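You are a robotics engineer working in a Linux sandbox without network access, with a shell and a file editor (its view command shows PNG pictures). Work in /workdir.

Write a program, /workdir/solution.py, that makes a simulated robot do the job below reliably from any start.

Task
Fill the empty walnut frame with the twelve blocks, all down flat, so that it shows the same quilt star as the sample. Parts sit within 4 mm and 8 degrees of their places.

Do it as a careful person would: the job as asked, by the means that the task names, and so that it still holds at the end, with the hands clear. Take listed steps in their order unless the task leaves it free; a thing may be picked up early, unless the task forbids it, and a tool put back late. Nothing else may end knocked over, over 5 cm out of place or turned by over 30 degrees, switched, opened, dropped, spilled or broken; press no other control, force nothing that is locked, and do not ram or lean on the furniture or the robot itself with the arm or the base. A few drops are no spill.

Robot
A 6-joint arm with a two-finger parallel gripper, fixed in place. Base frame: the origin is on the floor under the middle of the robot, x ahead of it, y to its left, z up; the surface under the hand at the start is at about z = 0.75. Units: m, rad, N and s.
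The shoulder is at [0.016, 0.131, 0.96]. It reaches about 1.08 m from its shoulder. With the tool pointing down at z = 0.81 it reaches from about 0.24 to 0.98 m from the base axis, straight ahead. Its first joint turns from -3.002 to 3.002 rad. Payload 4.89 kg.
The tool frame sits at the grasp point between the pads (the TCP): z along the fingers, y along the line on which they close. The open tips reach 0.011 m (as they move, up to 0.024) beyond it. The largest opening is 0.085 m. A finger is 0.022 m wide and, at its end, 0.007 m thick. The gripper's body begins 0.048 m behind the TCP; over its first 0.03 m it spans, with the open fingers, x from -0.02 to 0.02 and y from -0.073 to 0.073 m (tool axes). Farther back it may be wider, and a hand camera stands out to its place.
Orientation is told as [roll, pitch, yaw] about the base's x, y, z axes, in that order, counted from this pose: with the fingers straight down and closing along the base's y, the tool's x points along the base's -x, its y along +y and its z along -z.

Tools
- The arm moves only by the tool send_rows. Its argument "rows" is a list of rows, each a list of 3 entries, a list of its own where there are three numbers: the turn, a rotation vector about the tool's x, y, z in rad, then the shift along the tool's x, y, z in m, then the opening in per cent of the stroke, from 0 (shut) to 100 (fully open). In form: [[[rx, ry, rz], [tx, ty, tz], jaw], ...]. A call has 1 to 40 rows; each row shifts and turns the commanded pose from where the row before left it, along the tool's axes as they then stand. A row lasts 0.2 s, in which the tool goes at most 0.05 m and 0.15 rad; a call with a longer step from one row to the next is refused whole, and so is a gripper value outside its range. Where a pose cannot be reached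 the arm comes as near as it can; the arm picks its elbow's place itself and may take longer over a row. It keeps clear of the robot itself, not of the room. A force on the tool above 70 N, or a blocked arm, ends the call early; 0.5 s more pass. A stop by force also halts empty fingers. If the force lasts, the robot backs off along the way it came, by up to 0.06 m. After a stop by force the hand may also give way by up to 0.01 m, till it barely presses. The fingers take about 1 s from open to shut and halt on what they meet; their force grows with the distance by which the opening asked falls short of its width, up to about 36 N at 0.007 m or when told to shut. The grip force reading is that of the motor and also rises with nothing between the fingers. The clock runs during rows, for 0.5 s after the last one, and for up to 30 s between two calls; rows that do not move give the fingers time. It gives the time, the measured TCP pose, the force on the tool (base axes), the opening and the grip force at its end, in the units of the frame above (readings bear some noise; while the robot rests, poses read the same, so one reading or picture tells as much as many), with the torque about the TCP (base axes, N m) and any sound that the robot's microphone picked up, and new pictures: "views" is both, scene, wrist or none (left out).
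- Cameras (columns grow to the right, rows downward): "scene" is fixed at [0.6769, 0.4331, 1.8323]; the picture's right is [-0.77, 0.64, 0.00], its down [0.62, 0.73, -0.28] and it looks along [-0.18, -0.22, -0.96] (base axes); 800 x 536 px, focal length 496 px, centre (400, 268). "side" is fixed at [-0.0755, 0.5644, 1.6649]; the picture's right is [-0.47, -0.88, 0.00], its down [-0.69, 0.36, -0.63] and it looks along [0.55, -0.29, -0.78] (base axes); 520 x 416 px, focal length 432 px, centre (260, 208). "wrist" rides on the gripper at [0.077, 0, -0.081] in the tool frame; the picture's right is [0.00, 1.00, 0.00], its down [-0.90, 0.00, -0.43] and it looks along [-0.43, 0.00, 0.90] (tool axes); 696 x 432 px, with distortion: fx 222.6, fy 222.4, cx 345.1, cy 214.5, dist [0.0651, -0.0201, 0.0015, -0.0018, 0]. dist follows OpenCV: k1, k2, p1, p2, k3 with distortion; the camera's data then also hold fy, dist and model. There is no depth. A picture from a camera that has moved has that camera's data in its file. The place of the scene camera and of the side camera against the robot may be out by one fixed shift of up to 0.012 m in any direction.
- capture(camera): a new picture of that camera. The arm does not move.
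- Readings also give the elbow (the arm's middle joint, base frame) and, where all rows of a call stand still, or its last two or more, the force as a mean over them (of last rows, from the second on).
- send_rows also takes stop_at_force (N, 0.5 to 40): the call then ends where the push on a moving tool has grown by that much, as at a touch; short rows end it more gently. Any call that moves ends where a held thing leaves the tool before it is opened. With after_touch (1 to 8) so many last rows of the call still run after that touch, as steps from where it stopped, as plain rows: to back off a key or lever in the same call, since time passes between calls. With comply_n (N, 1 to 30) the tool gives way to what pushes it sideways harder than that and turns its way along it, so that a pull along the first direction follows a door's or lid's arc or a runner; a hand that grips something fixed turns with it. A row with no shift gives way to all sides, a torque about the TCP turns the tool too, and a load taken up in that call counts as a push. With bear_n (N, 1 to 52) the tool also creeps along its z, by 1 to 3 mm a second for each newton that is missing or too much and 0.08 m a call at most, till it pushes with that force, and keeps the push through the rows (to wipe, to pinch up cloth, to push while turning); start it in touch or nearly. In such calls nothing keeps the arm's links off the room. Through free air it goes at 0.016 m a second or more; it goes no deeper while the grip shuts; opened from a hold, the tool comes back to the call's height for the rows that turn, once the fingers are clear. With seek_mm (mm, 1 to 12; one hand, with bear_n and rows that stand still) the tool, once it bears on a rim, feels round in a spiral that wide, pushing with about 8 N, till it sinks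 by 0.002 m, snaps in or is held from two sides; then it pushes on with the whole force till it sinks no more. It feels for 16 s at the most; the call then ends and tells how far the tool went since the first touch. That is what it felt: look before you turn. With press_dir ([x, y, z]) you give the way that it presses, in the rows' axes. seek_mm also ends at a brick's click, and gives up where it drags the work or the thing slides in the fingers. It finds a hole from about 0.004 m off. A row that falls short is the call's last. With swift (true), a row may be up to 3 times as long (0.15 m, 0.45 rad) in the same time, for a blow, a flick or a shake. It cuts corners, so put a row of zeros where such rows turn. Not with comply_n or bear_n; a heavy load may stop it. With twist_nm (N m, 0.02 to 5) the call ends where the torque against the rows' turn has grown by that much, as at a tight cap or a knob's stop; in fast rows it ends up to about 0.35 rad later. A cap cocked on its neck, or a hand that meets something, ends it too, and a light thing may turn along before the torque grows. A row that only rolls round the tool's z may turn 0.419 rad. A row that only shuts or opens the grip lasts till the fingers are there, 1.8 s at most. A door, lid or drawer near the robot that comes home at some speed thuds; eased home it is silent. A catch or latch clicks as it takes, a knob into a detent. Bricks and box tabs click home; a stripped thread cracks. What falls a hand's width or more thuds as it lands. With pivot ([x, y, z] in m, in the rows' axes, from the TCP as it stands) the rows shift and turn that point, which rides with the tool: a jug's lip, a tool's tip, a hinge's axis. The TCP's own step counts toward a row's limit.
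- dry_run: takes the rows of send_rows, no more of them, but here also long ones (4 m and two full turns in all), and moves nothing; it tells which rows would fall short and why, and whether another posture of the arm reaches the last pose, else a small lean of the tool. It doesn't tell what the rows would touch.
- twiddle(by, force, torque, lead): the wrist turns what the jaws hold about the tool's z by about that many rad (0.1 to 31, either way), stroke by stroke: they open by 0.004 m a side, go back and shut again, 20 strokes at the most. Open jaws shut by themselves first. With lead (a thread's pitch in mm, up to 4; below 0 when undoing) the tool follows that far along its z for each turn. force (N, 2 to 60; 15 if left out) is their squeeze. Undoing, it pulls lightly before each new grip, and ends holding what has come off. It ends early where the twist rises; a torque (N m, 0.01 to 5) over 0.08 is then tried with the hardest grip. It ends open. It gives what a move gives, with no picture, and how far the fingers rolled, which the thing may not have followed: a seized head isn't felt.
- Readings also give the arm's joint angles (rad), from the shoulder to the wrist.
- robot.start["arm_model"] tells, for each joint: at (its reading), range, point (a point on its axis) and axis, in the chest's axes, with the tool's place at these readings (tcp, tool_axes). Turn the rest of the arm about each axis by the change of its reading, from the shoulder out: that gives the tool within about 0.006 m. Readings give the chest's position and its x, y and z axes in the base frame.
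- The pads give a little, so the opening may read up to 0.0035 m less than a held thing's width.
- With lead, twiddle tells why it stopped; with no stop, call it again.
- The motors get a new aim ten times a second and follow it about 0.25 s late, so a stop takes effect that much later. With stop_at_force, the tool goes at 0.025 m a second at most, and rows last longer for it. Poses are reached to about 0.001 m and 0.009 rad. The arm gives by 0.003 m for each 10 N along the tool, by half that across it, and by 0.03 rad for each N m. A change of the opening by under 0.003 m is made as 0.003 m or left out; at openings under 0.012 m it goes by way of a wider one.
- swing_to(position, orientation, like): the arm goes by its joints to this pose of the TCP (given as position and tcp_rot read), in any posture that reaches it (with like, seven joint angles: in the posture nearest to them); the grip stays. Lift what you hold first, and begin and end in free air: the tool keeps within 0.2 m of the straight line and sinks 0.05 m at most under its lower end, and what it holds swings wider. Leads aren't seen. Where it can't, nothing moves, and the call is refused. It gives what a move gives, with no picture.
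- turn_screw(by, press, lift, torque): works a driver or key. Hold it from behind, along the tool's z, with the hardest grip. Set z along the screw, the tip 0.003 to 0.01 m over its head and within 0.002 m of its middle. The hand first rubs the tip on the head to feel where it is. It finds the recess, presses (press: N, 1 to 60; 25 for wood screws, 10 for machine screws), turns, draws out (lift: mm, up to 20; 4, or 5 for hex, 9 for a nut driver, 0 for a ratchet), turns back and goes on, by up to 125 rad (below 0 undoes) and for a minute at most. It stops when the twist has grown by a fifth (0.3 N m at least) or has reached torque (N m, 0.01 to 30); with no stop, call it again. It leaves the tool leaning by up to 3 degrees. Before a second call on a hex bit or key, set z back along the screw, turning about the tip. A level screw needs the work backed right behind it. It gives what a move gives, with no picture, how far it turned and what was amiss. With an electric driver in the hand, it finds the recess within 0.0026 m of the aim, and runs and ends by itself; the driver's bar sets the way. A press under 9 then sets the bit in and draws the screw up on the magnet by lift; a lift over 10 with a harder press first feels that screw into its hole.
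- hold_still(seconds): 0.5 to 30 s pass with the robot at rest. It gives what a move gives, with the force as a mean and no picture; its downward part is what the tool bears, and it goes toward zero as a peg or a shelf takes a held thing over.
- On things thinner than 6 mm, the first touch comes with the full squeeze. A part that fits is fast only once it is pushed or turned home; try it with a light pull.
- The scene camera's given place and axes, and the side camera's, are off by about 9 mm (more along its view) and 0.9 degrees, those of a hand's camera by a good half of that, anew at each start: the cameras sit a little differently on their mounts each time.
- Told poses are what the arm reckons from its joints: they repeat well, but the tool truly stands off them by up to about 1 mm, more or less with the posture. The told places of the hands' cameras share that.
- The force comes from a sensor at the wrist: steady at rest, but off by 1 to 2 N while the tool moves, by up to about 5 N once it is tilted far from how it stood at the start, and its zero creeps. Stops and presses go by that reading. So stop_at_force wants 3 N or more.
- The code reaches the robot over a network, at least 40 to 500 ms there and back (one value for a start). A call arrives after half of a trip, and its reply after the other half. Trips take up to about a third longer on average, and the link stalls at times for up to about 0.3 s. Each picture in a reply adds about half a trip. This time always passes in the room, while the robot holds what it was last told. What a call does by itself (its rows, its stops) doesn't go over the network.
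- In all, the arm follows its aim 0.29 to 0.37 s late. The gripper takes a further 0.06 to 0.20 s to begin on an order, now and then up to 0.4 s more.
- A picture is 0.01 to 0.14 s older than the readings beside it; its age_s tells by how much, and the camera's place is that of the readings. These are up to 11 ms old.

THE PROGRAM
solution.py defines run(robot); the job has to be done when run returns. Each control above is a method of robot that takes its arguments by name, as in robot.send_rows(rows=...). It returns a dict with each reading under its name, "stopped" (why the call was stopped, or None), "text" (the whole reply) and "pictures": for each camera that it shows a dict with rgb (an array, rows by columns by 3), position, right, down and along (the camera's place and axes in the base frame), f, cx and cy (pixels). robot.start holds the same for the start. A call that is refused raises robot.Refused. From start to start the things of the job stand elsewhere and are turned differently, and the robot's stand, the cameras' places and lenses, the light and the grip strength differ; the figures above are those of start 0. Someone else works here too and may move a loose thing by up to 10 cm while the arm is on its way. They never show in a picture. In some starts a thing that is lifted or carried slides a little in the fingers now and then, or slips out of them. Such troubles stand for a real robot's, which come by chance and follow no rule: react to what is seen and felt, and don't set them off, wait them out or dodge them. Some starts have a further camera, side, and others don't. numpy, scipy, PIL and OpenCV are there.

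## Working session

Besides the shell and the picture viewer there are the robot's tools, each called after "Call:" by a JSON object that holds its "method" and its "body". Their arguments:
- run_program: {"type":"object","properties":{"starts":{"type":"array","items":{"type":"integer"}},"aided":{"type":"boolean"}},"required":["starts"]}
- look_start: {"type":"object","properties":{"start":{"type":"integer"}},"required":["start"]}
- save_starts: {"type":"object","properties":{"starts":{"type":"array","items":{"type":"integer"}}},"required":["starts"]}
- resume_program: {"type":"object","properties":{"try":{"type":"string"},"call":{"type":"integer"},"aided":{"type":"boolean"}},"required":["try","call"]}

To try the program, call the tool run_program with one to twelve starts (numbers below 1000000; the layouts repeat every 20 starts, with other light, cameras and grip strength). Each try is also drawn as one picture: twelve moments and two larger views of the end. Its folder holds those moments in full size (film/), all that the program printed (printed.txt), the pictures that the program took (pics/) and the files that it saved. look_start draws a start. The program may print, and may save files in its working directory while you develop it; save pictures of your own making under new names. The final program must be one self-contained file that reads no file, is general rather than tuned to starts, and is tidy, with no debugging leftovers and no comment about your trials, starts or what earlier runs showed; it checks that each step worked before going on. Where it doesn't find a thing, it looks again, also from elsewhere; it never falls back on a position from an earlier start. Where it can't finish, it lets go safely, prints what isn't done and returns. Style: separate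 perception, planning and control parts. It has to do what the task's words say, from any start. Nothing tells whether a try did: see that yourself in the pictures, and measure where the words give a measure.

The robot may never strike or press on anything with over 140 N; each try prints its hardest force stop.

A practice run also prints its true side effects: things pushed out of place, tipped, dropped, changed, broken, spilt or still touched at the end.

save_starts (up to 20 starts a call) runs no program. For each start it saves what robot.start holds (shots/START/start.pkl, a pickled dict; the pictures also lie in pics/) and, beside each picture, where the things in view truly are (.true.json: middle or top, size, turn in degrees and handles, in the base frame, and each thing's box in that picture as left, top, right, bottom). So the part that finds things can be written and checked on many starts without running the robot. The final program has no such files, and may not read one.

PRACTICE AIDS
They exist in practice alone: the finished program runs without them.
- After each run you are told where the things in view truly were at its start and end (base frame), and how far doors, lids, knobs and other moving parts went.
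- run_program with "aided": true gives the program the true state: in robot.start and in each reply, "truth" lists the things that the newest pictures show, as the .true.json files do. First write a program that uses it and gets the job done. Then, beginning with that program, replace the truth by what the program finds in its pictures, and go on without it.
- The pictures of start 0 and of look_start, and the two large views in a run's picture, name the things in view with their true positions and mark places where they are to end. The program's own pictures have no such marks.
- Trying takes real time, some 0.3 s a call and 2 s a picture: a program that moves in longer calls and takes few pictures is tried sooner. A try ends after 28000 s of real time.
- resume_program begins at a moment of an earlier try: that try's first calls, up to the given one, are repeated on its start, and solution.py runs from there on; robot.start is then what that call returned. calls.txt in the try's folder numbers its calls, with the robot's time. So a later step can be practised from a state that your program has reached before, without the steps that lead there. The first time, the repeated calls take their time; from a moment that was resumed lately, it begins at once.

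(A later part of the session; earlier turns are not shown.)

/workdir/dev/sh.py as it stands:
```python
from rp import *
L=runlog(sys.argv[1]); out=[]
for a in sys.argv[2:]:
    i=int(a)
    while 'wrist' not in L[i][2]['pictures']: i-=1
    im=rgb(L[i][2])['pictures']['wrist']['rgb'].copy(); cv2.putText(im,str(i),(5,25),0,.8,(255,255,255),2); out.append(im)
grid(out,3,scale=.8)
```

Call:
{"method": "run_program", "body": {"starts": [40,42,43,44,45,51,52]}}

```text
start 40: the program ran to its end; ended at 627 s after 303 calls; force stops 0; side effects: none; picture: runs/011_start40/film.png
truly, at the start (base frame, m): walnut frame middle [0.58, 0.23, 0.76], turned -90.0 degrees; corner block middle [0.635, 0.356, 0.761], turned -146.0 degrees; star point block middle [0.509, 0.525, 0.761], turned -12.0 degrees; star point block middle [0.66, -0.156, 0.761], turned -122.0 degrees; corner block middle [0.545, 0.372, 0.761], turned 19.0 degrees; star point block middle [0.558, 0.037, 0.761], turned -116.0 degrees; star point block middle [0.556, -0.097, 0.761], turned 126.0 degrees; corner block middle [0.55, -0.201, 0.761], turned -176.0 degrees; star point block middle [0.461, 0.095, 0.761], turned 174.0 degrees; star point block middle [0.44, 0.491, 0.761], turned -69.0 degrees; corner block middle [0.478, 0.387, 0.761], turned 57.0 degrees; star point block middle [0.592, 0.46, 0.761], turned 129.0 degrees; star point block middle [0.486, -0.147, 0.761], turned 147.0 degrees
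truly, at the end (base frame, m): walnut frame middle [0.58, 0.23, 0.76], turned -90.0 degrees; corner block middle [0.528, 0.177, 0.773], turned -180.0 degrees; star point block middle [0.561, 0.283, 0.773], turned -1.0 degrees; star point block middle [0.632, 0.213, 0.773], turned 0.0 degrees; corner block middle [0.527, 0.283, 0.773], turned 0.0 degrees; star point block middle [0.599, 0.177, 0.773], turned 180.0 degrees; star point block middle [0.528, 0.248, 0.773], turned 180.0 degrees; corner block middle [0.633, 0.283, 0.773], turned -180.0 degrees; star point block middle [0.528, 0.212, 0.773], turned 91.0 degrees; star point block middle [0.563, 0.177, 0.773], turned -90.0 degrees; corner block middle [0.633, 0.177, 0.773], turned 90.0 degrees; star point block middle [0.632, 0.249, 0.773], turned -90.0 degrees; star point block middle [0.597, 0.282, 0.773], turned 90.0 degrees; badge back middle [0.72, 0.24, 0.753], turned -90.0 degrees; badge front middle [0.72, 0.32, 0.754], turned -90.0 degrees; plain card middle [0.75, 0.13, 0.75], turned -90.0 degrees
truly, parts that move: roller embosser folder turns from 0 (shut) to 110 (open) degrees: -0 at the start, -0 to -0 on the way, -0 at the end; roller embosser plate slides from 0 (shut) to 250 (open) mm: 0 at the start, 0 to 0 on the way, 0 at the end
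Done: the frame shows the star.

start 42: the program ran to its end; ended at 749 s after 324 calls; force stops 0; side effects: none; picture: runs/011_start42/film.png
truly, at the start (base frame, m): walnut frame middle [0.747, 0.403, 0.76], turned 94.0 degrees; corner block middle [0.751, 0.559, 0.761], turned 10.0 degrees; star point block middle [0.618, 0.452, 0.761], turned 58.0 degrees; star point block middle [0.635, 0.083, 0.761], turned 5.0 degrees; corner block middle [0.588, 0.755, 0.761], turned -81.0 degrees; star point block middle [0.77, 0.224, 0.761], turned -171.0 degrees; star point block middle [0.746, 0.053, 0.761], turned -173.0 degrees; corner block middle [0.73, 0.145, 0.761], turned 27.0 degrees; star point block middle [0.618, 0.195, 0.761], turned 92.0 degrees; star point block middle [0.61, 0.606, 0.761], turned -115.0 degrees; corner block middle [0.644, 0.55, 0.761], turned -176.0 degrees; star point block middle [0.675, 0.635, 0.761], turned 42.0 degrees; star point block middle [0.816, 0.048, 0.761], turned -94.0 degrees; thank you stamp middle [0.86, -0.21, 0.783], turned -90.0 degrees
truly, at the end (base frame, m): walnut frame middle [0.747, 0.403, 0.76], turned 94.0 degrees; corner block middle [0.691, 0.452, 0.773], turned 3.0 degrees; star point block middle [0.696, 0.381, 0.773], turned 93.0 degrees; star point block middle [0.761, 0.456, 0.773], turned 93.0 degrees; corner block middle [0.796, 0.459, 0.773], turned -87.0 degrees; star point block middle [0.769, 0.352, 0.773], turned -176.0 degrees; star point block middle [0.8, 0.389, 0.773], turned 3.0 degrees; corner block middle [0.803, 0.353, 0.773], turned 4.0 degrees; star point block middle [0.798, 0.425, 0.773], turned -87.0 degrees; star point block middle [0.694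, 0.417, 0.773], turned -177.0 degrees; corner block middle [0.697, 0.347, 0.773], turned 93.0 degrees; star point block middle [0.725, 0.455, 0.773], turned 3.0 degrees; star point block middle [0.733, 0.349, 0.773], turned -86.0 degrees; badge back middle [0.87, 0.39, 0.753], turned -90.0 degrees; badge front middle [0.87, 0.47, 0.754], turned -90.0 degrees; badge back middle [0.93, 0.39, 0.753], turned -90.0 degrees
truly, parts that move: roller embosser folder turns from 0 (shut) to 110 (open) degrees: -0 at the start, -0 to -0 on the way, -0 at the end; roller embosser plate slides from 0 (shut) to 250 (open) mm: 0 at the start, 0 to 0 on the way, 0 at the end
Trying again, as the fingers have not got hold of a yellow block.
Trying again, as a yellow block has slipped from the fingers.
Done: the frame shows the star.

start 43: the program ran to its end; ended at 575 s after 280 calls; force stops 0; side effects: none; picture: runs/011_start43/film.png
truly, at the start (base frame, m): walnut frame middle [0.63, 0.28, 0.76], turned -90.0 degrees; corner block middle [0.568, 0.528, 0.761], turned 36.0 degrees; star point block middle [0.501, 0.294, 0.761], turned -179.0 degrees; star point block middle [0.614, 0.068, 0.761], turned 11.0 degrees; corner block middle [0.686, 0.422, 0.761], turned 173.0 degrees; star point block middle [0.702, 0.036, 0.762], turned 60.0 degrees; star point block middle [0.546, 0.062, 0.761], turned -69.0 degrees; corner block middle [0.596, 0.146, 0.761], turned 177.0 degrees; star point block middle [0.49, 0.127, 0.761], turned -3.0 degrees; star point block middle [0.576, 0.424, 0.761], turned -150.0 degrees; corner block middle [0.51, 0.473, 0.761], turned 90.0 degrees; star point block middle [0.698, 0.51, 0.761], turned 37.0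 degrees; star point block middle [0.761, -0.11, 0.761], turned 105.0 degrees; thank you stamp middle [0.76, -0.31, 0.783], turned -90.0 degrees; roller embosser folder middle [0.85, -0.143, 0.8], turned to -0.0 degrees (shut 0.0, open 110.0); handmade stamp middle [0.82, -0.31, 0.783], turned -90.0 degrees
truly, at the end (base frame, m): walnut frame middle [0.63, 0.28, 0.76], turned -90.0 degrees; corner block middle [0.682, 0.333, 0.773], turned -90.0 degrees; star point block middle [0.577, 0.263, 0.773], turned 90.0 degrees; star point block middle [0.647, 0.333, 0.773], turned 90.0 degrees; corner block middle [0.577, 0.333, 0.773], turned 180.0 degrees; star point block middle [0.648, 0.227, 0.773], turned 180.0 degrees; star point block middle [0.683, 0.261, 0.773], turned 1.0 degrees; corner block middle [0.577, 0.227, 0.773], turned 180.0 degrees; star point block middle [0.611, 0.332, 0.773], turned 0.0 degrees; star point block middle [0.577, 0.298, 0.773], turned -179.0 degrees; corner block middle [0.683, 0.227, 0.773], turned 90.0 degrees; star point block middle [0.683, 0.297, 0.773], turned -90.0 degrees; star point block middle [0.612, 0.228, 0.773], turned -90.0 degrees; badge back middle [0.77, 0.29, 0.753], turned -90.0 degrees; badge front middle [0.77, 0.37, 0.754], turned -90.0 degrees; plain card middle [0.8, 0.18, 0.75], turned -90.0 degrees
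truly, parts that move: roller embosser folder turns from 0 (shut) to 110 (open) degrees: -0 at the start, -0 to -0 on the way, -0 at the end; roller embosser plate slides from 0 (shut) to 250 (open) mm: 0 at the start, 0 to 0 on the way, 0 at the end
Trying again, as the fingers have not got hold of a yellow block.
Done: the frame shows the star.

start 44: the program ran to its end; ended at 793 s after 318 calls; force stops 0; side effects: none; picture: runs/011_start44/film.png
truly, at the start (base frame, m): walnut frame middle [0.756, 0.412, 0.76], turned 94.0 degrees; corner block middle [0.788, 0.533, 0.761], turned 179.0 degrees; star point block middle [0.651, 0.672, 0.761], turned -13.0 degrees; star point block middle [0.806, 0.156, 0.761], turned 119.0 degrees; corner block middle [0.705, 0.579, 0.761], turned 7.0 degrees; star point block middle [0.714, 0.082, 0.761], turned 124.0 degrees; star point block middle [0.804, 0.264, 0.761], turned -116.0 degrees; corner block middle [0.68, 0.022, 0.761], turned -102.0 degrees; star point block middle [0.683, 0.262, 0.761], turned 44.0 degrees; star point block middle [0.786, 0.595, 0.761], turned 3.0 degrees; corner block middle [0.644, 0.581, 0.761], turned 124.0 degrees; star point block middle [0.712, 0.652, 0.761], turned 31.0 degrees; star point block middle [0.824, 0.027, 0.761], turned -122.0 degrees
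truly, at the end (base frame, m): walnut frame middle [0.756, 0.412, 0.76], turned 94.0 degrees; corner block middle [0.805, 0.469, 0.773], turned 94.0 degrees; star point block middle [0.807, 0.434, 0.773], turned -86.0 degrees; star point block middle [0.702, 0.426, 0.773], turned -176.0 degrees; corner block middle [0.706, 0.356, 0.773], turned 3.0 degrees; star point block middle [0.778, 0.361, 0.773], turned -176.0 degrees; star point block middle [0.809, 0.4, 0.773], turned 4.0 degrees; corner block middle [0.812, 0.363, 0.773], turned -86.0 degrees; star point block middle [0.705, 0.39, 0.773], turned 94.0 degrees; star point block middle [0.77, 0.465, 0.773], turned 94.0 degrees; corner block middle [0.7, 0.462, 0.773], turned 93.0 degrees; star point block middle [0.734, 0.464, 0.773], turned 3.0 degrees; star point block middle [0.741, 0.359, 0.773], turned -87.0 degrees; badge back middle [0.92, 0.39, 0.753], turned -90.0 degrees; badge front middle [0.92, 0.47, 0.754], turned -90.0 degrees; badge back middle [0.98, 0.39, 0.753], turned -90.0 degrees
truly, parts that move: roller embosser folder turns from 0 (shut) to 110 (open) degrees: -0 at the start, -0 to -0 on the way, -0 at the end; roller embosser plate slides from 0 (shut) to 250 (open) mm: 0 at the start, 0 to 0 on the way, 0 at the end
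Trying again, as the fingers have not got hold of a red block.
Done: the frame shows the star.

start 45: the program ran to its end; ended at 599 s after 274 calls; force stops 0; side effects: none; picture: runs/011_start45/film.png
truly, at the start (base frame, m): walnut frame middle [0.729, 0.276, 0.76], turned -90.0 degrees; corner block middle [0.709, 0.451, 0.761], turned 76.0 degrees; star point block middle [0.662, 0.127, 0.761], turned 105.0 degrees; star point block middle [0.601, 0.237, 0.761], turned -25.0 degrees; corner block middle [0.656, 0.547, 0.761], turned 140.0 degrees; star point block middle [0.742, -0.058, 0.761], turned -32.0 degrees; star point block middle [0.757, 0.04, 0.761], turned -94.0 degrees; corner block middle [0.731, 0.129, 0.761], turned -144.0 degrees; star point block middle [0.795, 0.122, 0.761], turned -4.0 degrees; star point block middle [0.619, 0.485, 0.761], turned -174.0 degrees; corner block middle [0.755, 0.396, 0.761], turned -176.0 degrees; star point block middle [0.779, 0.602, 0.761], turned 19.0 degrees; star point block middle [0.694, 0.009, 0.761], turned 64.0 degrees
truly, at the end (base frame, m): walnut frame middle [0.729, 0.275, 0.76], turned -90.0 degrees; corner block middle [0.781, 0.222, 0.773], turned 90.0 degrees; star point block middle [0.676, 0.257, 0.773], turned 90.0 degrees; star point block middle [0.747, 0.328, 0.773], turned 90.0 degrees; corner block middle [0.781, 0.327, 0.773], turned 180.0 degrees; star point block middle [0.78, 0.293, 0.773], turned -91.0 degrees; star point block middle [0.71, 0.222, 0.773], turned -90.0 degrees; corner block middle [0.676, 0.328, 0.773], turned -180.0 degrees; star point block middle [0.711, 0.327, 0.773], turned 0.0 degrees; star point block middle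 [0.677, 0.292, 0.773], turned 180.0 degrees; corner block middle [0.675, 0.222, 0.773], turned -180.0 degrees; star point block middle [0.746, 0.223, 0.773], turned -179.0 degrees; star point block middle [0.78, 0.257, 0.773], turned 0.0 degrees; badge back middle [0.87, 0.29, 0.753], turned -90.0 degrees; plain card middle [0.9, 0.18, 0.75], turned -90.0 degrees; badge front middle [0.87, 0.37, 0.754], turned -90.0 degrees
truly, parts that move: roller embosser folder turns from 0 (shut) to 110 (open) degrees: -0 at the start, -0 to -0 on the way, -0 at the end; roller embosser plate slides from 0 (shut) to 250 (open) mm: 0 at the start, 0 to 0 on the way, 0 at the end
Done: the frame shows the star.

start 51: the program ran to its end; ended at 667 s after 305 calls; force stops 0; side effects: none; picture: runs/011_start51/film.png
truly, at the start (base frame, m): walnut frame middle [0.627, 0.357, 0.76], turned -83.0 degrees; corner block middle [0.579, 0.529, 0.761], turned 42.0 degrees; star point block middle [0.495, 0.429, 0.761], turned -39.0 degrees; star point block middle [0.504, -0.087, 0.761], turned 87.0 degrees; corner block middle [0.686, 0.513, 0.761], turned 177.0 degrees; star point block middle [0.761, 0.006, 0.761], turned -64.0 degrees; star point block middle [0.544, 0.181, 0.761], turned -40.0 degrees; corner block middle [0.619, 0.159, 0.761], turned -27.0 degrees; star point block middle [0.698, 0.228, 0.761], turned 3.0 degrees; star point block middle [0.505, 0.546, 0.761], turned -175.0 degrees; corner block middle [0.629, 0.592, 0.761], turned 65.0 degrees; star point block middle [0.525, 0.627, 0.761], turned -140.0 degrees; star point block middle [0.491, 0.245, 0.761], turned 34.0 degrees
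truly, at the end (base frame, m): walnut frame middle [0.604, 0.338, 0.76], turned -83.0 degrees; corner block middle [0.663, 0.292, 0.773], turned 7.0 degrees; star point block middle [0.554, 0.315, 0.773], turned 97.0 degrees; star point block middle [0.593, 0.284, 0.773], turned -82.0 degrees; corner block middle [0.545, 0.384, 0.773], turned 97.0 degrees; star point block middle [0.654, 0.362, 0.773], turned -82.0 degrees; star point block middle [0.615, 0.392, 0.773], turned 97.0 degrees; corner block middle [0.557, 0.28, 0.773], turned 7.0 degrees; star point block middle [0.58, 0.388, 0.773], turned 7.0 degrees; star point block middle [0.658, 0.326, 0.773], turned 9.0 degrees; corner block middle [0.65, 0.397, 0.773], turned 97.0 degrees; star point block middle [0.629, 0.288, 0.773], turned -173.0 degrees; star point block middle [0.55, 0.35, 0.773], turned -173.0 degrees; badge back middle [0.77, 0.34, 0.753], turned -90.0 degrees; badge front middle [0.77, 0.42, 0.754], turned -90.0 degrees; plain card middle [0.8, 0.23, 0.75], turned -90.0 degrees
truly, parts that move: roller embosser folder turns from 0 (shut) to 110 (open) degrees: -0 at the start, -0 to -0 on the way, -0 at the end; roller embosser plate slides from 0 (shut) to 250 (open) mm: 0 at the start, 0 to 0 on the way, 0 at the end
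Done: the frame shows the star.

start 52: the program ran to its end; ended at 633 s after 294 calls; force stops 0; side effects: none; picture: runs/011_start52/film.png
truly, at the start (base frame, m): walnut frame middle [0.63, 0.43, 0.76], turned -90.0 degrees; corner block middle [0.496, 0.412, 0.761], turned 168.0 degrees; star point block middle [0.588, 0.567, 0.761], turned 68.0 degrees; star point block middle [0.711, 0.228, 0.761], turned 118.0 degrees; corner block middle [0.532, 0.681, 0.761], turned -101.0 degrees; star point block middle [0.628, 0.231, 0.761], turned -24.0 degrees; star point block middle [0.533, 0.202, 0.761], turned -150.0 degrees; corner block middle [0.698, 0.302, 0.761], turned -101.0 degrees; star point block middle [0.512, 0.037, 0.761], turned -7.0 degrees; star point block middle [0.685, 0.596, 0.761], turned 53.0 degrees; corner block middle [0.508, 0.572, 0.761], turned 4.0 degrees; star point block middle [0.611, 0.688, 0.761], turned -50.0 degrees; star point block middle [0.555, 0.138, 0.761], turned -89.0 degrees; thank you stamp middle [0.76, -0.16, 0.783], turned -90.0 degrees; handmade stamp middle [0.82, -0.16, 0.783], turned -90.0 degrees; roller embosser folder middle [0.85, 0.007, 0.8], turned to -0.0 degrees (shut 0.0, open 110.0)
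truly, at the end (base frame, m): walnut frame middle [0.63, 0.43, 0.76], turned -90.0 degrees; corner block middle [0.577, 0.483, 0.773], turned -180.0 degrees; star point block middle [0.578, 0.411, 0.773], turned 90.0 degrees; star point block middle [0.648, 0.483, 0.773], turned 91.0 degrees; corner block middle [0.683, 0.483, 0.773], turned -90.0 degrees; star point block middle [0.649, 0.378, 0.773], turned -180.0 degrees; star point block middle [0.682, 0.414, 0.773], turned 0.0 degrees; corner block middle [0.577, 0.377, 0.773], turned -90.0 degrees; star point block middle [0.612, 0.483, 0.773], turned 0.0 degrees; star point block middle [0.578, 0.447, 0.773], turned -180.0 degrees; corner block middle [0.683, 0.377, 0.773], turned 0.0 degrees; star point block middle [0.682, 0.449, 0.773], turned -90.0 degrees; star point block middle [0.612, 0.378, 0.773], turned -90.0 degrees; badge back middle [0.77, 0.44, 0.753], turned -90.0 degrees; badge front middle [0.77, 0.52, 0.754], turned -90.0 degrees; plain card middle [0.8, 0.33, 0.75], turned -90.0 degrees
truly, parts that move: roller embosser folder turns from 0 (shut) to 110 (open) degrees: -0 at the start, -0 to -0 on the way, -0 at the end; roller embosser plate slides from 0 (shut) to 250 (open) mm: 0 at the start, 0 to 0 on the way, 0 at the end
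Trying again, as a teal block has slipped from the fingers.
Done: the frame shows the star.
```

```bash
cd /workdir && python3 dev/summ.py 011 | grep -v " way "
```

```text
== 011_start40 [304] cpu 100
   [12] cal 5 0.95
   [43] balked at [ 0.6 -0.3  6.7] [0.04, 0.09, 0.04]
   [55] balked at [-0.9  0.3  7.2] [-0.01, 0.01, 0.03]
   [154] held [-0.7 -0.5  2.1] False
   [259] balked at [-0.1 -0.2 19.1] [0.0, 0.02, 0.04]
   [272] plan red [ 0.66  -0.158  0.761] (1.5, -0.5) [-0.59  0.17  0.05  0.21]
   [283] frame [-0.6  2.1  0. ]
  final ok
== 011_start42 [325] cpu 174
   [12] cal 5 0.88
   [32] prepared ['y', 'y', 'y', 'r', 'r', 'r', 'r', 't', 't', 't', 't'] [-0.0008  0.0008  0.0057 -0.0041  0.0034 -0.0039]
   [40] missed 0.0211 None [-0.7 -0.5 -0.5]
   [42] trouble the fingers have not got hold of a yellow block
   [48] free yellow [0.706 0.527 0.762] [0.01 0.01 1.  ] 1.36 1.32 [0.93 1.65 0.59]
   [48] free yellow [0.548 0.615 0.76 ] [0.01 0.   1.  ] 0.51 0.49 [0.49 0.7  0.11]
   [48] around [0.644 0.551 0.77 ] yellow None
   [54] free yellow [0.551 0.591 0.776] [-0.05  0.99  0.15] 0.5 0.48 [0.4  0.5  0.21]
   [54] around [0.644 0.551 0.77 ] yellow None
   [101] track 0.65 [747.8 402.9] 3.01
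   [110] plan yellow [0.589 0.754 0.761] (1.5, 1.5) [0.15 0.17 0.05 0.11]
   [121] held [-1.  -0.7  0.2] True
   [135] trouble a yellow block has slipped from the fingers
   [143] free yellow [0.685 0.259 0.761] [-0.03  0.01  1.  ] 1.3 1.3 [0.89 1.82 0.55]
   [154] frame [-1.2  0.2  0. ]
  final ok
== 011_start43 [281] cpu 114
   [12] cal 5 0.87
   [94] missed 0.0212 None [-0.8 -0.2 -0.6]
   [96] trouble the fingers have not got hold of a yellow block
   [102] free yellow [0.655 0.577 0.762] [-0.01 -0.04  1.  ] 1.3 1.3 [0.92 1.61 0.52]
   [217] plan yellow [0.655 0.577 0.761] (1.5, 1.5) [2.22 0.35 0.05 0.11]
   [252] plan red [ 0.761 -0.111  0.761] (-0.5, -1.5) [-2.91  0.52  0.05  0.21]
  final ok
== 011_start44 [319] cpu 145
   [12] cal 5 0.85
   [86] held [1.9 0.3 2.6] True
   [88] laid True [0.733 0.202 0.761] True [-1.5  0.3  4.3]
   [109] plan yellow [0.68  0.022 0.761] (1.5, -1.5) [-0.21  0.17  0.05  0.11]
   [119] held [-1.2  0.1  0.2] True
   [123] plan yellow [0.733 0.202 0.761] (1.5, -1.5) [-0.69  0.17  0.05  0.11]
   [242] plan teal [0.711 0.653 0.761] (-0.5, 1.5) [0.54 0.17 0.05 0.21]
   [262] plan red [0.785 0.596 0.761] (0.5, 1.5) [-1.52  0.17  0.05  0.11]
   [285] missed 0.0479 stopped in row 9: the force on the tool changed by as much as was asked; the commanded pose now lies on the row's line, as far along as the tool got [0.1 0.6 3.4]
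   [287] trouble the fingers have not got hold of a red block
   [293] recheck (1.5, 0.5) [0.1 2.1 0. ] True
   [293] free red [0.802 0.21  0.762] [-0.03 -0.02 -1.  ] 1.31 1.29 [0.81 1.98 0.64]
   [304] frame [-0.4  1.5  0. ]
  final ok
== 011_start45 [275] cpu 108
   [12] cal 5 0.92
   [206] frame [2.1 0.1 0. ]
   [225] frame [-1.5 -0.9  0. ]
   [234] plan teal [0.779 0.603 0.761] None [0.33 0.17 0.05 1.54]
   [256] frame [1.2 0.5 0. ]
  final ok
== 011_start51 [306] cpu 126
   [12] cal 5 0.17
   [22] cal 5 0.85
   [65] held [-6.3  0.1 -0. ] False
   [164] held [-2.   0.5 -0. ] False
   [250] plan teal [0.763 0.005 0.761] (1.5, 0.5) [-1.11  0.52  0.05  0.45]
   [256] free teal [0.762 0.005 0.762] [-0.04 -0.01 -1.  ] 1.38 1.37 [0.86 2.   0.71]
   [256] plan teal [0.762 0.005 0.761] (1.5, 0.5) [-1.13  0.52  0.05  0.45]
   [265] frame [ 0.2 -1.8  0. ]
   [269] balked at [ 2.7 -0.1  5.5] [0.11, -0.01, 0.06]
   [286] frame [-1.4  2.7  0. ]
  final ok
== 011_start52 [295] cpu 142
   [12] cal 5 0.97
   [126] held [0.2 0.7 3.4] False
   [186] trouble a teal block has slipped from the fingers
   [194] recheck (-1.5, 1.5) [-1.  14.5  0. ] False
   [194] recheck (-1.5, -1.5) [-0.3 -2.3  0. ] True
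   [194] free teal [0.637 0.271 0.762] [-0.04 -0.03  1.  ] 1.48 1.46 [0.95 2.11 0.71]
  final ok
```

Call:
{"method": "run_program", "body": {"starts": [53,54,55,56,57,58,59]}}

```text
start 53: the program ran to its end; ended at 731 s after 305 calls; force stops 0; side effects: none; picture: runs/012_start53/film.png
truly, at the start (base frame, m): walnut frame middle [0.78, 0.31, 0.76], turned -1.0 degrees; corner block middle [0.837, 0.434, 0.761], turned -15.0 degrees; star point block middle [0.687, 0.478, 0.761], turned -167.0 degrees; star point block middle [0.802, 0.155, 0.761], turned -152.0 degrees; corner block middle [0.775, 0.609, 0.761], turned 173.0 degrees; star point block middle [0.892, -0.087, 0.761], turned -112.0 degrees; star point block middle [0.729, 0.157, 0.761], turned -161.0 degrees; corner block middle [0.694, 0.061, 0.761], turned -138.0 degrees; star point block middle [0.676, -0.013, 0.761], turned 1.0 degrees; star point block middle [0.643, 0.383, 0.761], turned 109.0 degrees; corner block middle [0.759, 0.482, 0.761], turned -71.0 degrees; star point block middle [0.789, 0.547, 0.761], turned -154.0 degrees; star point block middle [0.827, -0.082, 0.761], turned 152.0 degrees
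truly, at the end (base frame, m): walnut frame middle [0.779, 0.31, 0.76], turned -1.0 degrees; corner block middle [0.831, 0.256, 0.773], turned -91.0 degrees; star point block middle [0.727, 0.295, 0.773], turned 89.0 degrees; star point block middle [0.831, 0.291, 0.773], turned 0.0 degrees; corner block middle [0.834, 0.362, 0.773], turned 89.0 degrees; star point block middle [0.832, 0.327, 0.773], turned -91.0 degrees; star point block middle [0.727, 0.33, 0.773], turned 179.0 degrees; corner block middle [0.728, 0.365, 0.773], turned 179.0 degrees; star point block middle [0.763, 0.363, 0.773], turned -1.0 degrees; star point block middle [0.799, 0.362, 0.773], turned 90.0 degrees; corner block middle [0.725, 0.259, 0.773], turned -91.0 degrees; star point block middle [0.797, 0.258, 0.773], turned 179.0 degrees; star point block middle [0.761, 0.258, 0.773], turned -91.0 degrees; badge back middle [0.92, 0.29, 0.753], turned -90.0 degrees; badge front middle [0.92, 0.37, 0.754], turned -90.0 degrees; badge back middle [0.98, 0.29, 0.753], turned -90.0 degrees
truly, parts that move: roller embosser folder turns from 0 (shut) to 110 (open) degrees: -0 at the start, -0 to -0 on the way, -0 at the end; roller embosser plate slides from 0 (shut) to 250 (open) mm: 0 at the start, 0 to 0 on the way, 0 at the end
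Trying again, as the fingers have not got hold of a yellow block.
Done: the frame shows the star.

start 54: the program ran to its end; ended at 606 s after 272 calls; force stops 0; side effects: none; picture: runs/012_start54/film.png
truly, at the start (base frame, m): walnut frame middle [0.678, 0.246, 0.76], turned -94.0 degrees; corner block middle [0.531, 0.216, 0.761], turned -106.0 degrees; star point block middle [0.591, 0.538, 0.761], turned -30.0 degrees; star point block middle [0.602, -0.169, 0.761], turned 168.0 degrees; corner block middle [0.568, 0.463, 0.761], turned -174.0 degrees; star point block middle [0.63, 0.074, 0.761], turned 92.0 degrees; star point block middle [0.665, -0.117, 0.761], turned 109.0 degrees; corner block middle [0.654, 0.009, 0.761], turned 116.0 degrees; star point block middle [0.56, 0.122, 0.761], turned 104.0 degrees; star point block middle [0.573, 0.387, 0.761], turned -115.0 degrees; corner block middle [0.626, 0.458, 0.761], turned 117.0 degrees; star point block middle [0.641, 0.38, 0.761], turned -117.0 degrees; star point block middle [0.744, 0.029, 0.761], turned -175.0 degrees
truly, at the end (base frame, m): walnut frame middle [0.678, 0.246, 0.76], turned -94.0 degrees; corner block middle [0.621, 0.198, 0.773], turned -94.0 degrees; star point block middle [0.665, 0.3, 0.773], turned -5.0 degrees; star point block middle [0.728, 0.224, 0.773], turned -5.0 degrees; corner block middle [0.727, 0.19, 0.773], turned 175.0 degrees; star point block middle [0.732, 0.261, 0.773], turned -95.0 degrees; star point block middle [0.7, 0.297, 0.773], turned 85.0 degrees; corner block middle [0.735, 0.295, 0.773], turned 86.0 degrees; star point block middle [0.624, 0.232, 0.773], turned 86.0 degrees; star point block middle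 [0.627, 0.267, 0.773], turned 176.0 degrees; corner block middle [0.629, 0.303, 0.773], turned 85.0 degrees; star point block middle [0.692, 0.193, 0.773], turned 175.0 degrees; star point block middle [0.657, 0.196, 0.773], turned -94.0 degrees; badge back middle [0.82, 0.24, 0.753], turned -90.0 degrees; badge front middle [0.82, 0.32, 0.754], turned -90.0 degrees; plain card middle [0.85, 0.13, 0.75], turned -90.0 degrees
truly, parts that move: roller embosser folder turns from 0 (shut) to 110 (open) degrees: -0 at the start, -0 to -0 on the way, -0 at the end; roller embosser plate slides from 0 (shut) to 250 (open) mm: 0 at the start, 0 to 0 on the way, 0 at the end
Done: the frame shows the star.

start 55: the program ran to its end; ended at 111 s after 46 calls; force stops 0; side effects: none; picture: runs/012_start55/film.png
truly, at the start (base frame, m): walnut frame middle [0.63, 0.23, 0.76], turned -90.0 degrees; corner block middle [0.532, 0.402, 0.761], turned 19.0 degrees; star point block middle [0.612, 0.395, 0.761], turned 133.0 degrees; star point block middle [0.626, 0.042, 0.761], turned -99.0 degrees; corner block middle [0.601, 0.516, 0.761], turned -23.0 degrees; star point block middle [0.538, 0.06, 0.761], turned -9.0 degrees; star point block middle [0.559, -0.069, 0.761], turned -22.0 degrees; corner block middle [0.69, 0.01, 0.761], turned -138.0 degrees; star point block middle [0.59, -0.144, 0.761], turned -19.0 degrees; star point block middle [0.678, 0.407, 0.761], turned 158.0 degrees; corner block middle [0.482, 0.573, 0.761], turned -103.0 degrees; star point block middle [0.677, 0.51, 0.761], turned 165.0 degrees; star point block middle [0.509, 0.194, 0.761], turned -78.0 degrees; badge front middle [0.77, 0.32, 0.754],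 turned -90.0 degrees; badge back middle [0.77, 0.24, 0.753], turned -90.0 degrees; gift box lid middle [0.78, 0.445, 0.76], turned -90.0 degrees
truly, at the end (base frame, m): walnut frame middle [0.63, 0.23, 0.76], turned -90.0 degrees; corner block middle [0.532, 0.402, 0.761], turned 19.0 degrees; star point block middle [0.612, 0.395, 0.761], turned 133.0 degrees; star point block middle [0.626, 0.042, 0.761], turned -99.0 degrees; corner block middle [0.601, 0.516, 0.761], turned -23.0 degrees; star point block middle [0.538, 0.06, 0.761], turned -9.0 degrees; star point block middle [0.559, -0.069, 0.761], turned -22.0 degrees; corner block middle [0.69, 0.01, 0.761], turned -138.0 degrees; star point block middle [0.59, -0.144, 0.761], turned -19.0 degrees; star point block middle [0.678, 0.407, 0.761], turned 158.0 degrees; corner block middle [0.482, 0.573, 0.761], turned -103.0 degrees; star point block middle [0.677, 0.51, 0.761], turned 165.0 degrees; star point block middle [0.509, 0.194, 0.761], turned -78.0 degrees; badge back middle [0.77, 0.24, 0.753], turned -90.0 degrees; badge front middle [0.77, 0.32, 0.754], turned -90.0 degrees; plain card middle [0.8, 0.13, 0.75], turned -90.0 degrees
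Stopped, as the views of the frame do not agree.
Not done: 12 of the twelve blocks are not in the frame.

start 56: the program ran to its end; ended at 695 s after 336 calls; force stops 0; side effects: none; picture: runs/012_start56/film.png
truly, at the start (base frame, m): walnut frame middle [0.73, 0.23, 0.76], turned -90.0 degrees; corner block middle [0.714, 0.349, 0.761], turned 171.0 degrees; star point block middle [0.592, 0.151, 0.761], turned 96.0 degrees; star point block middle [0.607, 0.084, 0.761], turned 21.0 degrees; corner block middle [0.678, 0.516, 0.761], turned 17.0 degrees; star point block middle [0.645, -0.039, 0.761], turned -120.0 degrees; star point block middle [0.706, -0.052, 0.762], turned 157.0 degrees; corner block middle [0.791, 0.057, 0.761], turned -151.0 degrees; star point block middle [0.706, -0.151, 0.761], turned -56.0 degrees; star point block middle [0.638, 0.357, 0.761], turned 163.0 degrees; corner block middle [0.726, 0.414, 0.761], turned 63.0 degrees; star point block middle [0.655, 0.456, 0.761], turned -60.0 degrees; star point block middle [0.814, -0.12, 0.761], turned -86.0 degrees; gift tag middle [0.761, -0.021, 0.751], turned -66.0 degrees
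truly, at the end (base frame, m): walnut frame middle [0.728, 0.231, 0.76], turned -90.0 degrees; corner block middle [0.676, 0.178, 0.773], turned -180.0 degrees; star point block middle [0.676, 0.213, 0.773], turned 91.0 degrees; star point block middle [0.746, 0.284, 0.773], turned 92.0 degrees; corner block middle [0.781, 0.285, 0.773], turned 0.0 degrees; star point block middle [0.78, 0.25, 0.773], turned -90.0 degrees; star point block middle [0.78, 0.213, 0.773], turned 1.0 degrees; corner block middle [0.675, 0.284, 0.773], turned -180.0 degrees; star point block middle [0.711, 0.283, 0.773], turned 0.0 degrees; star point block middle [0.676, 0.249, 0.773], turned -180.0 degrees; corner block middle [0.782, 0.179, 0.773], turned 90.0 degrees; star point block middle [0.748, 0.178, 0.773], turned -179.0 degrees; star point block middle [0.711, 0.179, 0.773], turned -89.0 degrees; badge back middle [0.87, 0.24, 0.753], turned -90.0 degrees; badge front middle [0.87, 0.32, 0.754], turned -90.0 degrees; plain card middle [0.9, 0.13, 0.75], turned -90.0 degrees
truly, parts that move: roller embosser folder turns from 0 (shut) to 110 (open) degrees: -0 at the start, -0 to -0 on the way, -0 at the end; roller embosser plate slides from 0 (shut) to 250 (open) mm: 0 at the start, 0 to 0 on the way, 0 at the end
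Trying again, as a yellow block has slipped from the fingers.
Done: the frame shows the star.

start 57: the program ran to its end; ended at 731 s after 301 calls; force stops 0; side effects: none; picture: runs/012_start57/film.png
truly, at the start (base frame, m): walnut frame middle [0.698, 0.263, 0.76], turned 75.0 degrees; corner block middle [0.737, 0.465, 0.761], turned 67.0 degrees; star point block middle [0.728, 0.527, 0.761], turned 9.0 degrees; star point block middle [0.688, 0.007, 0.761], turned -134.0 degrees; corner block middle [0.803, 0.472, 0.761], turned -63.0 degrees; star point block middle [0.686, -0.094, 0.761], turned -168.0 degrees; star point block middle [0.793, 0.092, 0.761], turned 121.0 degrees; corner block middle [0.664, 0.114, 0.761], turned -75.0 degrees; star point block middle [0.601, 0.103, 0.761], turned -116.0 degrees; star point block middle [0.726, 0.61, 0.761], turned 22.0 degrees; corner block middle [0.654, 0.403, 0.761], turned -145.0 degrees; star point block middle [0.638, 0.499, 0.761], turned -168.0 degrees; star point block middle [0.793, -0.008, 0.761], turned -56.0 degrees; thank you stamp middle [0.86, -0.31, 0.783], turned -90.0 degrees
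truly, at the end (base frame, m): walnut frame middle [0.698, 0.263, 0.76], turned 75.0 degrees; corner block middle [0.736, 0.199, 0.773], turned 76.0 degrees; star point block middle [0.694, 0.319, 0.773], turned -15.0 degrees; star point block middle [0.668, 0.216, 0.773], turned -104.0 degrees; corner block middle [0.762, 0.301, 0.773], turned -105.0 degrees; star point block middle [0.753, 0.268, 0.773], turned -104.0 degrees; star point block middle [0.652, 0.294, 0.773], turned 165.0 degrees; corner block middle [0.66, 0.328, 0.773], turned -104.0 degrees; star point block middle [0.643, 0.26, 0.773], turned 75.0 degrees; star point block middle [0.744, 0.233, 0.773], turned -14.0 degrees; corner block middle [0.633, 0.226, 0.773], turned 165.0 degrees; star point block middle [0.702, 0.208, 0.773], turned 165.0 degrees; star point block middle [0.728, 0.309, 0.773], turned 75.0 degrees; badge back middle [0.87, 0.29, 0.753], turned -90.0 degrees; plain card middle [0.9, 0.18, 0.75], turned -90.0 degrees; badge front middle [0.87, 0.37, 0.754], turned -90.0 degrees
truly, parts that move: roller embosser folder turns from 0 (shut) to 110 (open) degrees: -0 at the start, -0 to -0 on the way, -0 at the end; roller embosser plate slides from 0 (shut) to 250 (open) mm: 0 at the start, 0 to 0 on the way, 0 at the end
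Trying again, as the fingers have not got hold of a red block.
Trying again, as a teal block has slipped from the fingers.
Done: the frame shows the star.

start 58: the program ran to its end; ended at 624 s after 273 calls; force stops 0; side effects: none; picture: runs/012_start58/film.png
truly, at the start (base frame, m): walnut frame middle [0.73, 0.38, 0.76], turned -90.0 degrees; corner block middle [0.608, 0.457, 0.761], turned 95.0 degrees; star point block middle [0.753, 0.609, 0.761], turned -78.0 degrees; star point block middle [0.679, 0.208, 0.761], turned 161.0 degrees; corner block middle [0.67, 0.541, 0.761], turned -112.0 degrees; star point block middle [0.599, 0.299, 0.761], turned 144.0 degrees; star point block middle [0.777, 0.118, 0.761], turned 47.0 degrees; corner block middle [0.636, 0.041, 0.761], turned 66.0 degrees; star point block middle [0.62, 0.235, 0.761], turned 14.0 degrees; star point block middle [0.63, 0.619, 0.761], turned 42.0 degrees; corner block middle [0.604, 0.392, 0.761], turned -115.0 degrees; star point block middle [0.685, 0.7, 0.761], turned -105.0 degrees; star point block middle [0.65, 0.123, 0.761], turned 120.0 degrees; thank you stamp middle [0.86, -0.21, 0.783], turned -90.0 degrees
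truly, at the end (base frame, m): walnut frame middle [0.729, 0.38, 0.76], turned -90.0 degrees; corner block middle [0.677, 0.327, 0.773], turned 90.0 degrees; star point block middle [0.781, 0.398, 0.773], turned -89.0 degrees; star point block middle [0.677, 0.397, 0.773], turned 180.0 degrees; corner block middle [0.783, 0.327, 0.773], turned -90.0 degrees; star point block middle [0.676, 0.361, 0.773], turned 90.0 degrees; star point block middle [0.782, 0.362, 0.773], turned 1.0 degrees; corner block middle [0.782, 0.433, 0.773], turned 90.0 degrees; star point block middle [0.711, 0.433, 0.773], turned 0.0 degrees; star point block middle [0.747, 0.433, 0.773], turned 90.0 degrees; corner block middle [0.676, 0.433, 0.773], turned -90.0 degrees; star point block middle [0.748, 0.327, 0.773], turned -180.0 degrees; star point block middle [0.711, 0.327, 0.773], turned -90.0 degrees; badge back middle [0.87, 0.39, 0.753], turned -90.0 degrees; badge front middle [0.87, 0.47, 0.754], turned -90.0 degrees; plain card middle [0.9, 0.28, 0.75], turned -90.0 degrees
truly, parts that move: roller embosser folder turns from 0 (shut) to 110 (open) degrees: -0 at the start, -0 to -0 on the way, -0 at the end; roller embosser plate slides from 0 (shut) to 250 (open) mm: 0 at the start, 0 to 0 on the way, 0 at the end
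Done: the frame shows the star.

start 59: the program ran to its end; ended at 552 s after 287 calls; force stops 0; side effects: none; picture: runs/012_start59/film.png
truly, at the start (base frame, m): walnut frame middle [0.628, 0.242, 0.76], turned -84.0 degrees; corner block middle [0.546, 0.478, 0.761], turned -107.0 degrees; star point block middle [0.567, 0.369, 0.761], turned 107.0 degrees; star point block middle [0.522, 0.06, 0.761], turned 107.0 degrees; corner block middle [0.502, 0.347, 0.761], turned -172.0 degrees; star point block middle [0.528, -0.008, 0.761], turned -152.0 degrees; star point block middle [0.598, 0.068, 0.761], turned -34.0 degrees; corner block middle [0.569, -0.07, 0.761], turned 131.0 degrees; star point block middle [0.655, -0.128, 0.761], turned 50.0 degrees; star point block middle [0.493, 0.537, 0.761], turned 3.0 degrees; corner block middle [0.666, 0.535, 0.761], turned 21.0 degrees; star point block middle [0.622, 0.475, 0.761], turned -87.0 degrees; star point block middle [0.484, 0.192, 0.761], turned -165.0 degrees; roller embosser folder middle [0.85, -0.143, 0.8], turned to -0.0 degrees (shut 0.0, open 110.0); roller embosser plate middle [0.85, -0.14, 0.794], slid to 0.0 (shut 0.0, open 0.25); gift tag middle [0.782, 0.055, 0.751], turned -90.0 degrees
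truly, at the end (base frame, m): walnut frame middle [0.628, 0.242, 0.76], turned -83.0 degrees; corner block middle [0.687, 0.196, 0.773], turned -173.0 degrees; star point block middle [0.578, 0.217, 0.773], turned 97.0 degrees; star point block middle [0.639, 0.297, 0.773], turned 97.0 degrees; corner block middle [0.582, 0.183, 0.773], turned -173.0 degrees; star point block middle [0.653, 0.193, 0.773], turned -173.0 degrees; star point block middle [0.683, 0.23, 0.773], turned 7.0 degrees; corner block middle [0.569, 0.289, 0.773], turned -173.0 degrees; star point block middle [0.605, 0.292, 0.773], turned 7.0 degrees; star point block middle [0.617, 0.188, 0.773], turned -83.0 degrees; corner block middle [0.674, 0.301, 0.773], turned -84.0 degrees; star point block middle [0.678, 0.266, 0.773], turned -82.0 degrees; star point block middle [0.574, 0.253, 0.773], turned -173.0 degrees; badge back middle [0.77, 0.29, 0.753], turned -90.0 degrees; plain card middle [0.8, 0.18, 0.75], turned -90.0 degrees; badge back middle [0.83, 0.29, 0.753], turned -90.0 degrees
truly, parts that move: roller embosser folder turns from 0 (shut) to 110 (open) degrees: -0 at the start, -0 to -0 on the way, -0 at the end; roller embosser plate slides from 0 (shut) to 250 (open) mm: 0 at the start, 0 to 0 on the way, 0 at the end
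Trying again, as the fingers have not got hold of a yellow block.
Done: the frame shows the star.
```

```bash
cd /workdir && python3 dev/summ.py 012 | grep -v " way "; cd dev; python3 sh.py 012_start55 3 5 7 9 11 13
```

```text
== 012_start53 [306] cpu 95
   [12] cal 5 0.88
   [31] missed 0.0213 None [ 0.4  0.1 -0. ]
   [33] trouble the fingers have not got hold of a yellow block
   [39] free yellow [0.826 0.489 0.762] [-0.04 -0.04 -1.  ] 1.15 1.15 [0.76 1.61 0.53]
   [77] balked at [-0.5 -0.   6.8] [0.03, 0.02, 0.0]
   [89] plan yellow [0.827 0.489 0.761] (1.5, -1.5) [-0.23  0.17  0.05  0.11]
   [99] track 0.74 [779.5 310. ] -0.8
   [107] plan yellow [0.775 0.609 0.761] (1.5, 1.5) [1.46 0.17 0.05 0.11]
   [226] plan teal [0.79  0.549 0.761] (0.5, -1.5) [0.47 0.17 0.05 0.11]
   [255] held [-2.1  0.7 -0. ] False
   [263] plan teal [ 0.892 -0.088  0.761] None [-0.4   0.35  0.05  1.52]
   [269] free teal [ 0.893 -0.087  0.761] [-0.04 -0.01 -1.  ] 1.4 1.39 [0.9  1.97 0.72]
   [269] plan teal [ 0.893 -0.087  0.761] None [-0.4   0.35  0.05  1.52]
   [290] frame [-1.3  1.1  0. ]
   [299] track 0.75 [779.6 310.9] -1.1
  final ok
== 012_start54 [273] cpu 85
   [12] cal 5 1.0
   [112] balked at [-0.1  0.1  6.7] [0.14, 0.07, -0.01]
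   [120] balked at [0.2 0.4 7.3] [0.13, 0.03, -0.01]
   [198] held [-0.4 -1.   2.4] False
   [258] frame [ 1.5 -0.1  0. ]
  final ok
== 012_start55 [47] cpu 25
   [14] cal 4 0.42
   [24] cal 5 0.28
   [36] cal 4 0.42
   [46] cal 5 0.41
== 012_start56 [337] cpu 95
   [12] cal 5 0.92
   [53] trouble a yellow block has slipped from the fingers
   [61] free yellow [0.744 0.152 0.782] [ 0.06 -0.02  1.  ] 1.03 0.57 [0.88 2.01 0.61]
   [61] plan yellow [0.744 0.152 0.782] None [1.9  0.06 0.05 1.52]
   [88] floor True [-3.3  1.   2.9] [0.7, 1.0, -0.2]
   [96] floor True [-0.5 -0.2  2.9] [0.9, 0.3, -0.3]
   [105] floor True [-0.2  0.   2.6] [1.0, 0.5, -0.1]
   [113] balked at [ 0.1 -0.1  5.3] [-0.14, 0.04, 0.02]
   [116] laid True [0.697 0.088 0.761] True [-0.1 -0.9  5.2]
  final ok
== 012_start57 [302] cpu 107
   [12] cal 5 0.97
   [84] plan yellow [0.804 0.473 0.761] (1.5, 1.5) [0.47 0.35 0.05 0.11]
   [90] free yellow [0.803 0.472 0.761] [-0.    0.04  1.  ] 1.27 1.27 [0.82 1.54 0.61]
   [90] plan yellow [0.803 0.473 0.761] (1.5, 1.5) [0.48 0.35 0.05 0.11]
   [113] missed 0.0213 None [-0.7  0.2 -0.2]
   [115] trouble the fingers have not got hold of a red block
   [121] recheck (-1.5, 1.5) [-11.7   9.6   0. ] False
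   [121] recheck (1.5, 1.5) [-1.1  1.8  0. ] False
   [121] free red [0.699 0.129 0.762] [-0.03 -0.06  1.  ] 0.98 0.94 [0.73 1.76 0.6 ]
   [171] trouble a teal block has slipped from the fingers
   [179] free teal [0.637 0.501 0.762] [-0.01 -0.06 -1.  ] 1.46 1.44 [0.93 2.04 0.68]
   [229] frame [1.2 0.5 0. ]
   [268] frame [-0.9  1.3  0. ]
   [276] plan red [0.726 0.611 0.761] (1.5, -0.5) [1.95 0.17 0.05 0.21]
   [287] frame [0.2 1.7 0. ]
  final ok
== 012_start58 [274] cpu 101
   [12] cal 5 0.98
   [230] plan teal [0.687 0.7   0.761] (0.5, -1.5) [1.3  0.17 0.05 0.11]
   [248] plan teal [0.754 0.61  0.761] (1.5, 0.5) [1.77 0.17 0.05 0.11]
   [259] frame [-1.   1.3  0. ]
  final ok
== 012_start59 [288] cpu 90
   [12] cal 5 0.91
   [52] missed 0.0212 None [-0.5 -0.2 -0.1]
   [54] trouble the fingers have not got hold of a yellow block
   [60] free yellow [0.59  0.542 0.761] [ 0.03 -0.01 -1.  ] 1.28 1.27 [0.9  1.47 0.5 ]
   [79] plan yellow [0.59  0.542 0.761] (1.5, -1.5) [1.27 0.17 0.05 0.11]
   [168] frame [-1.2 -0.3  0. ]
   [229] frame [-0.7  1.5  0. ]
  final ok
```

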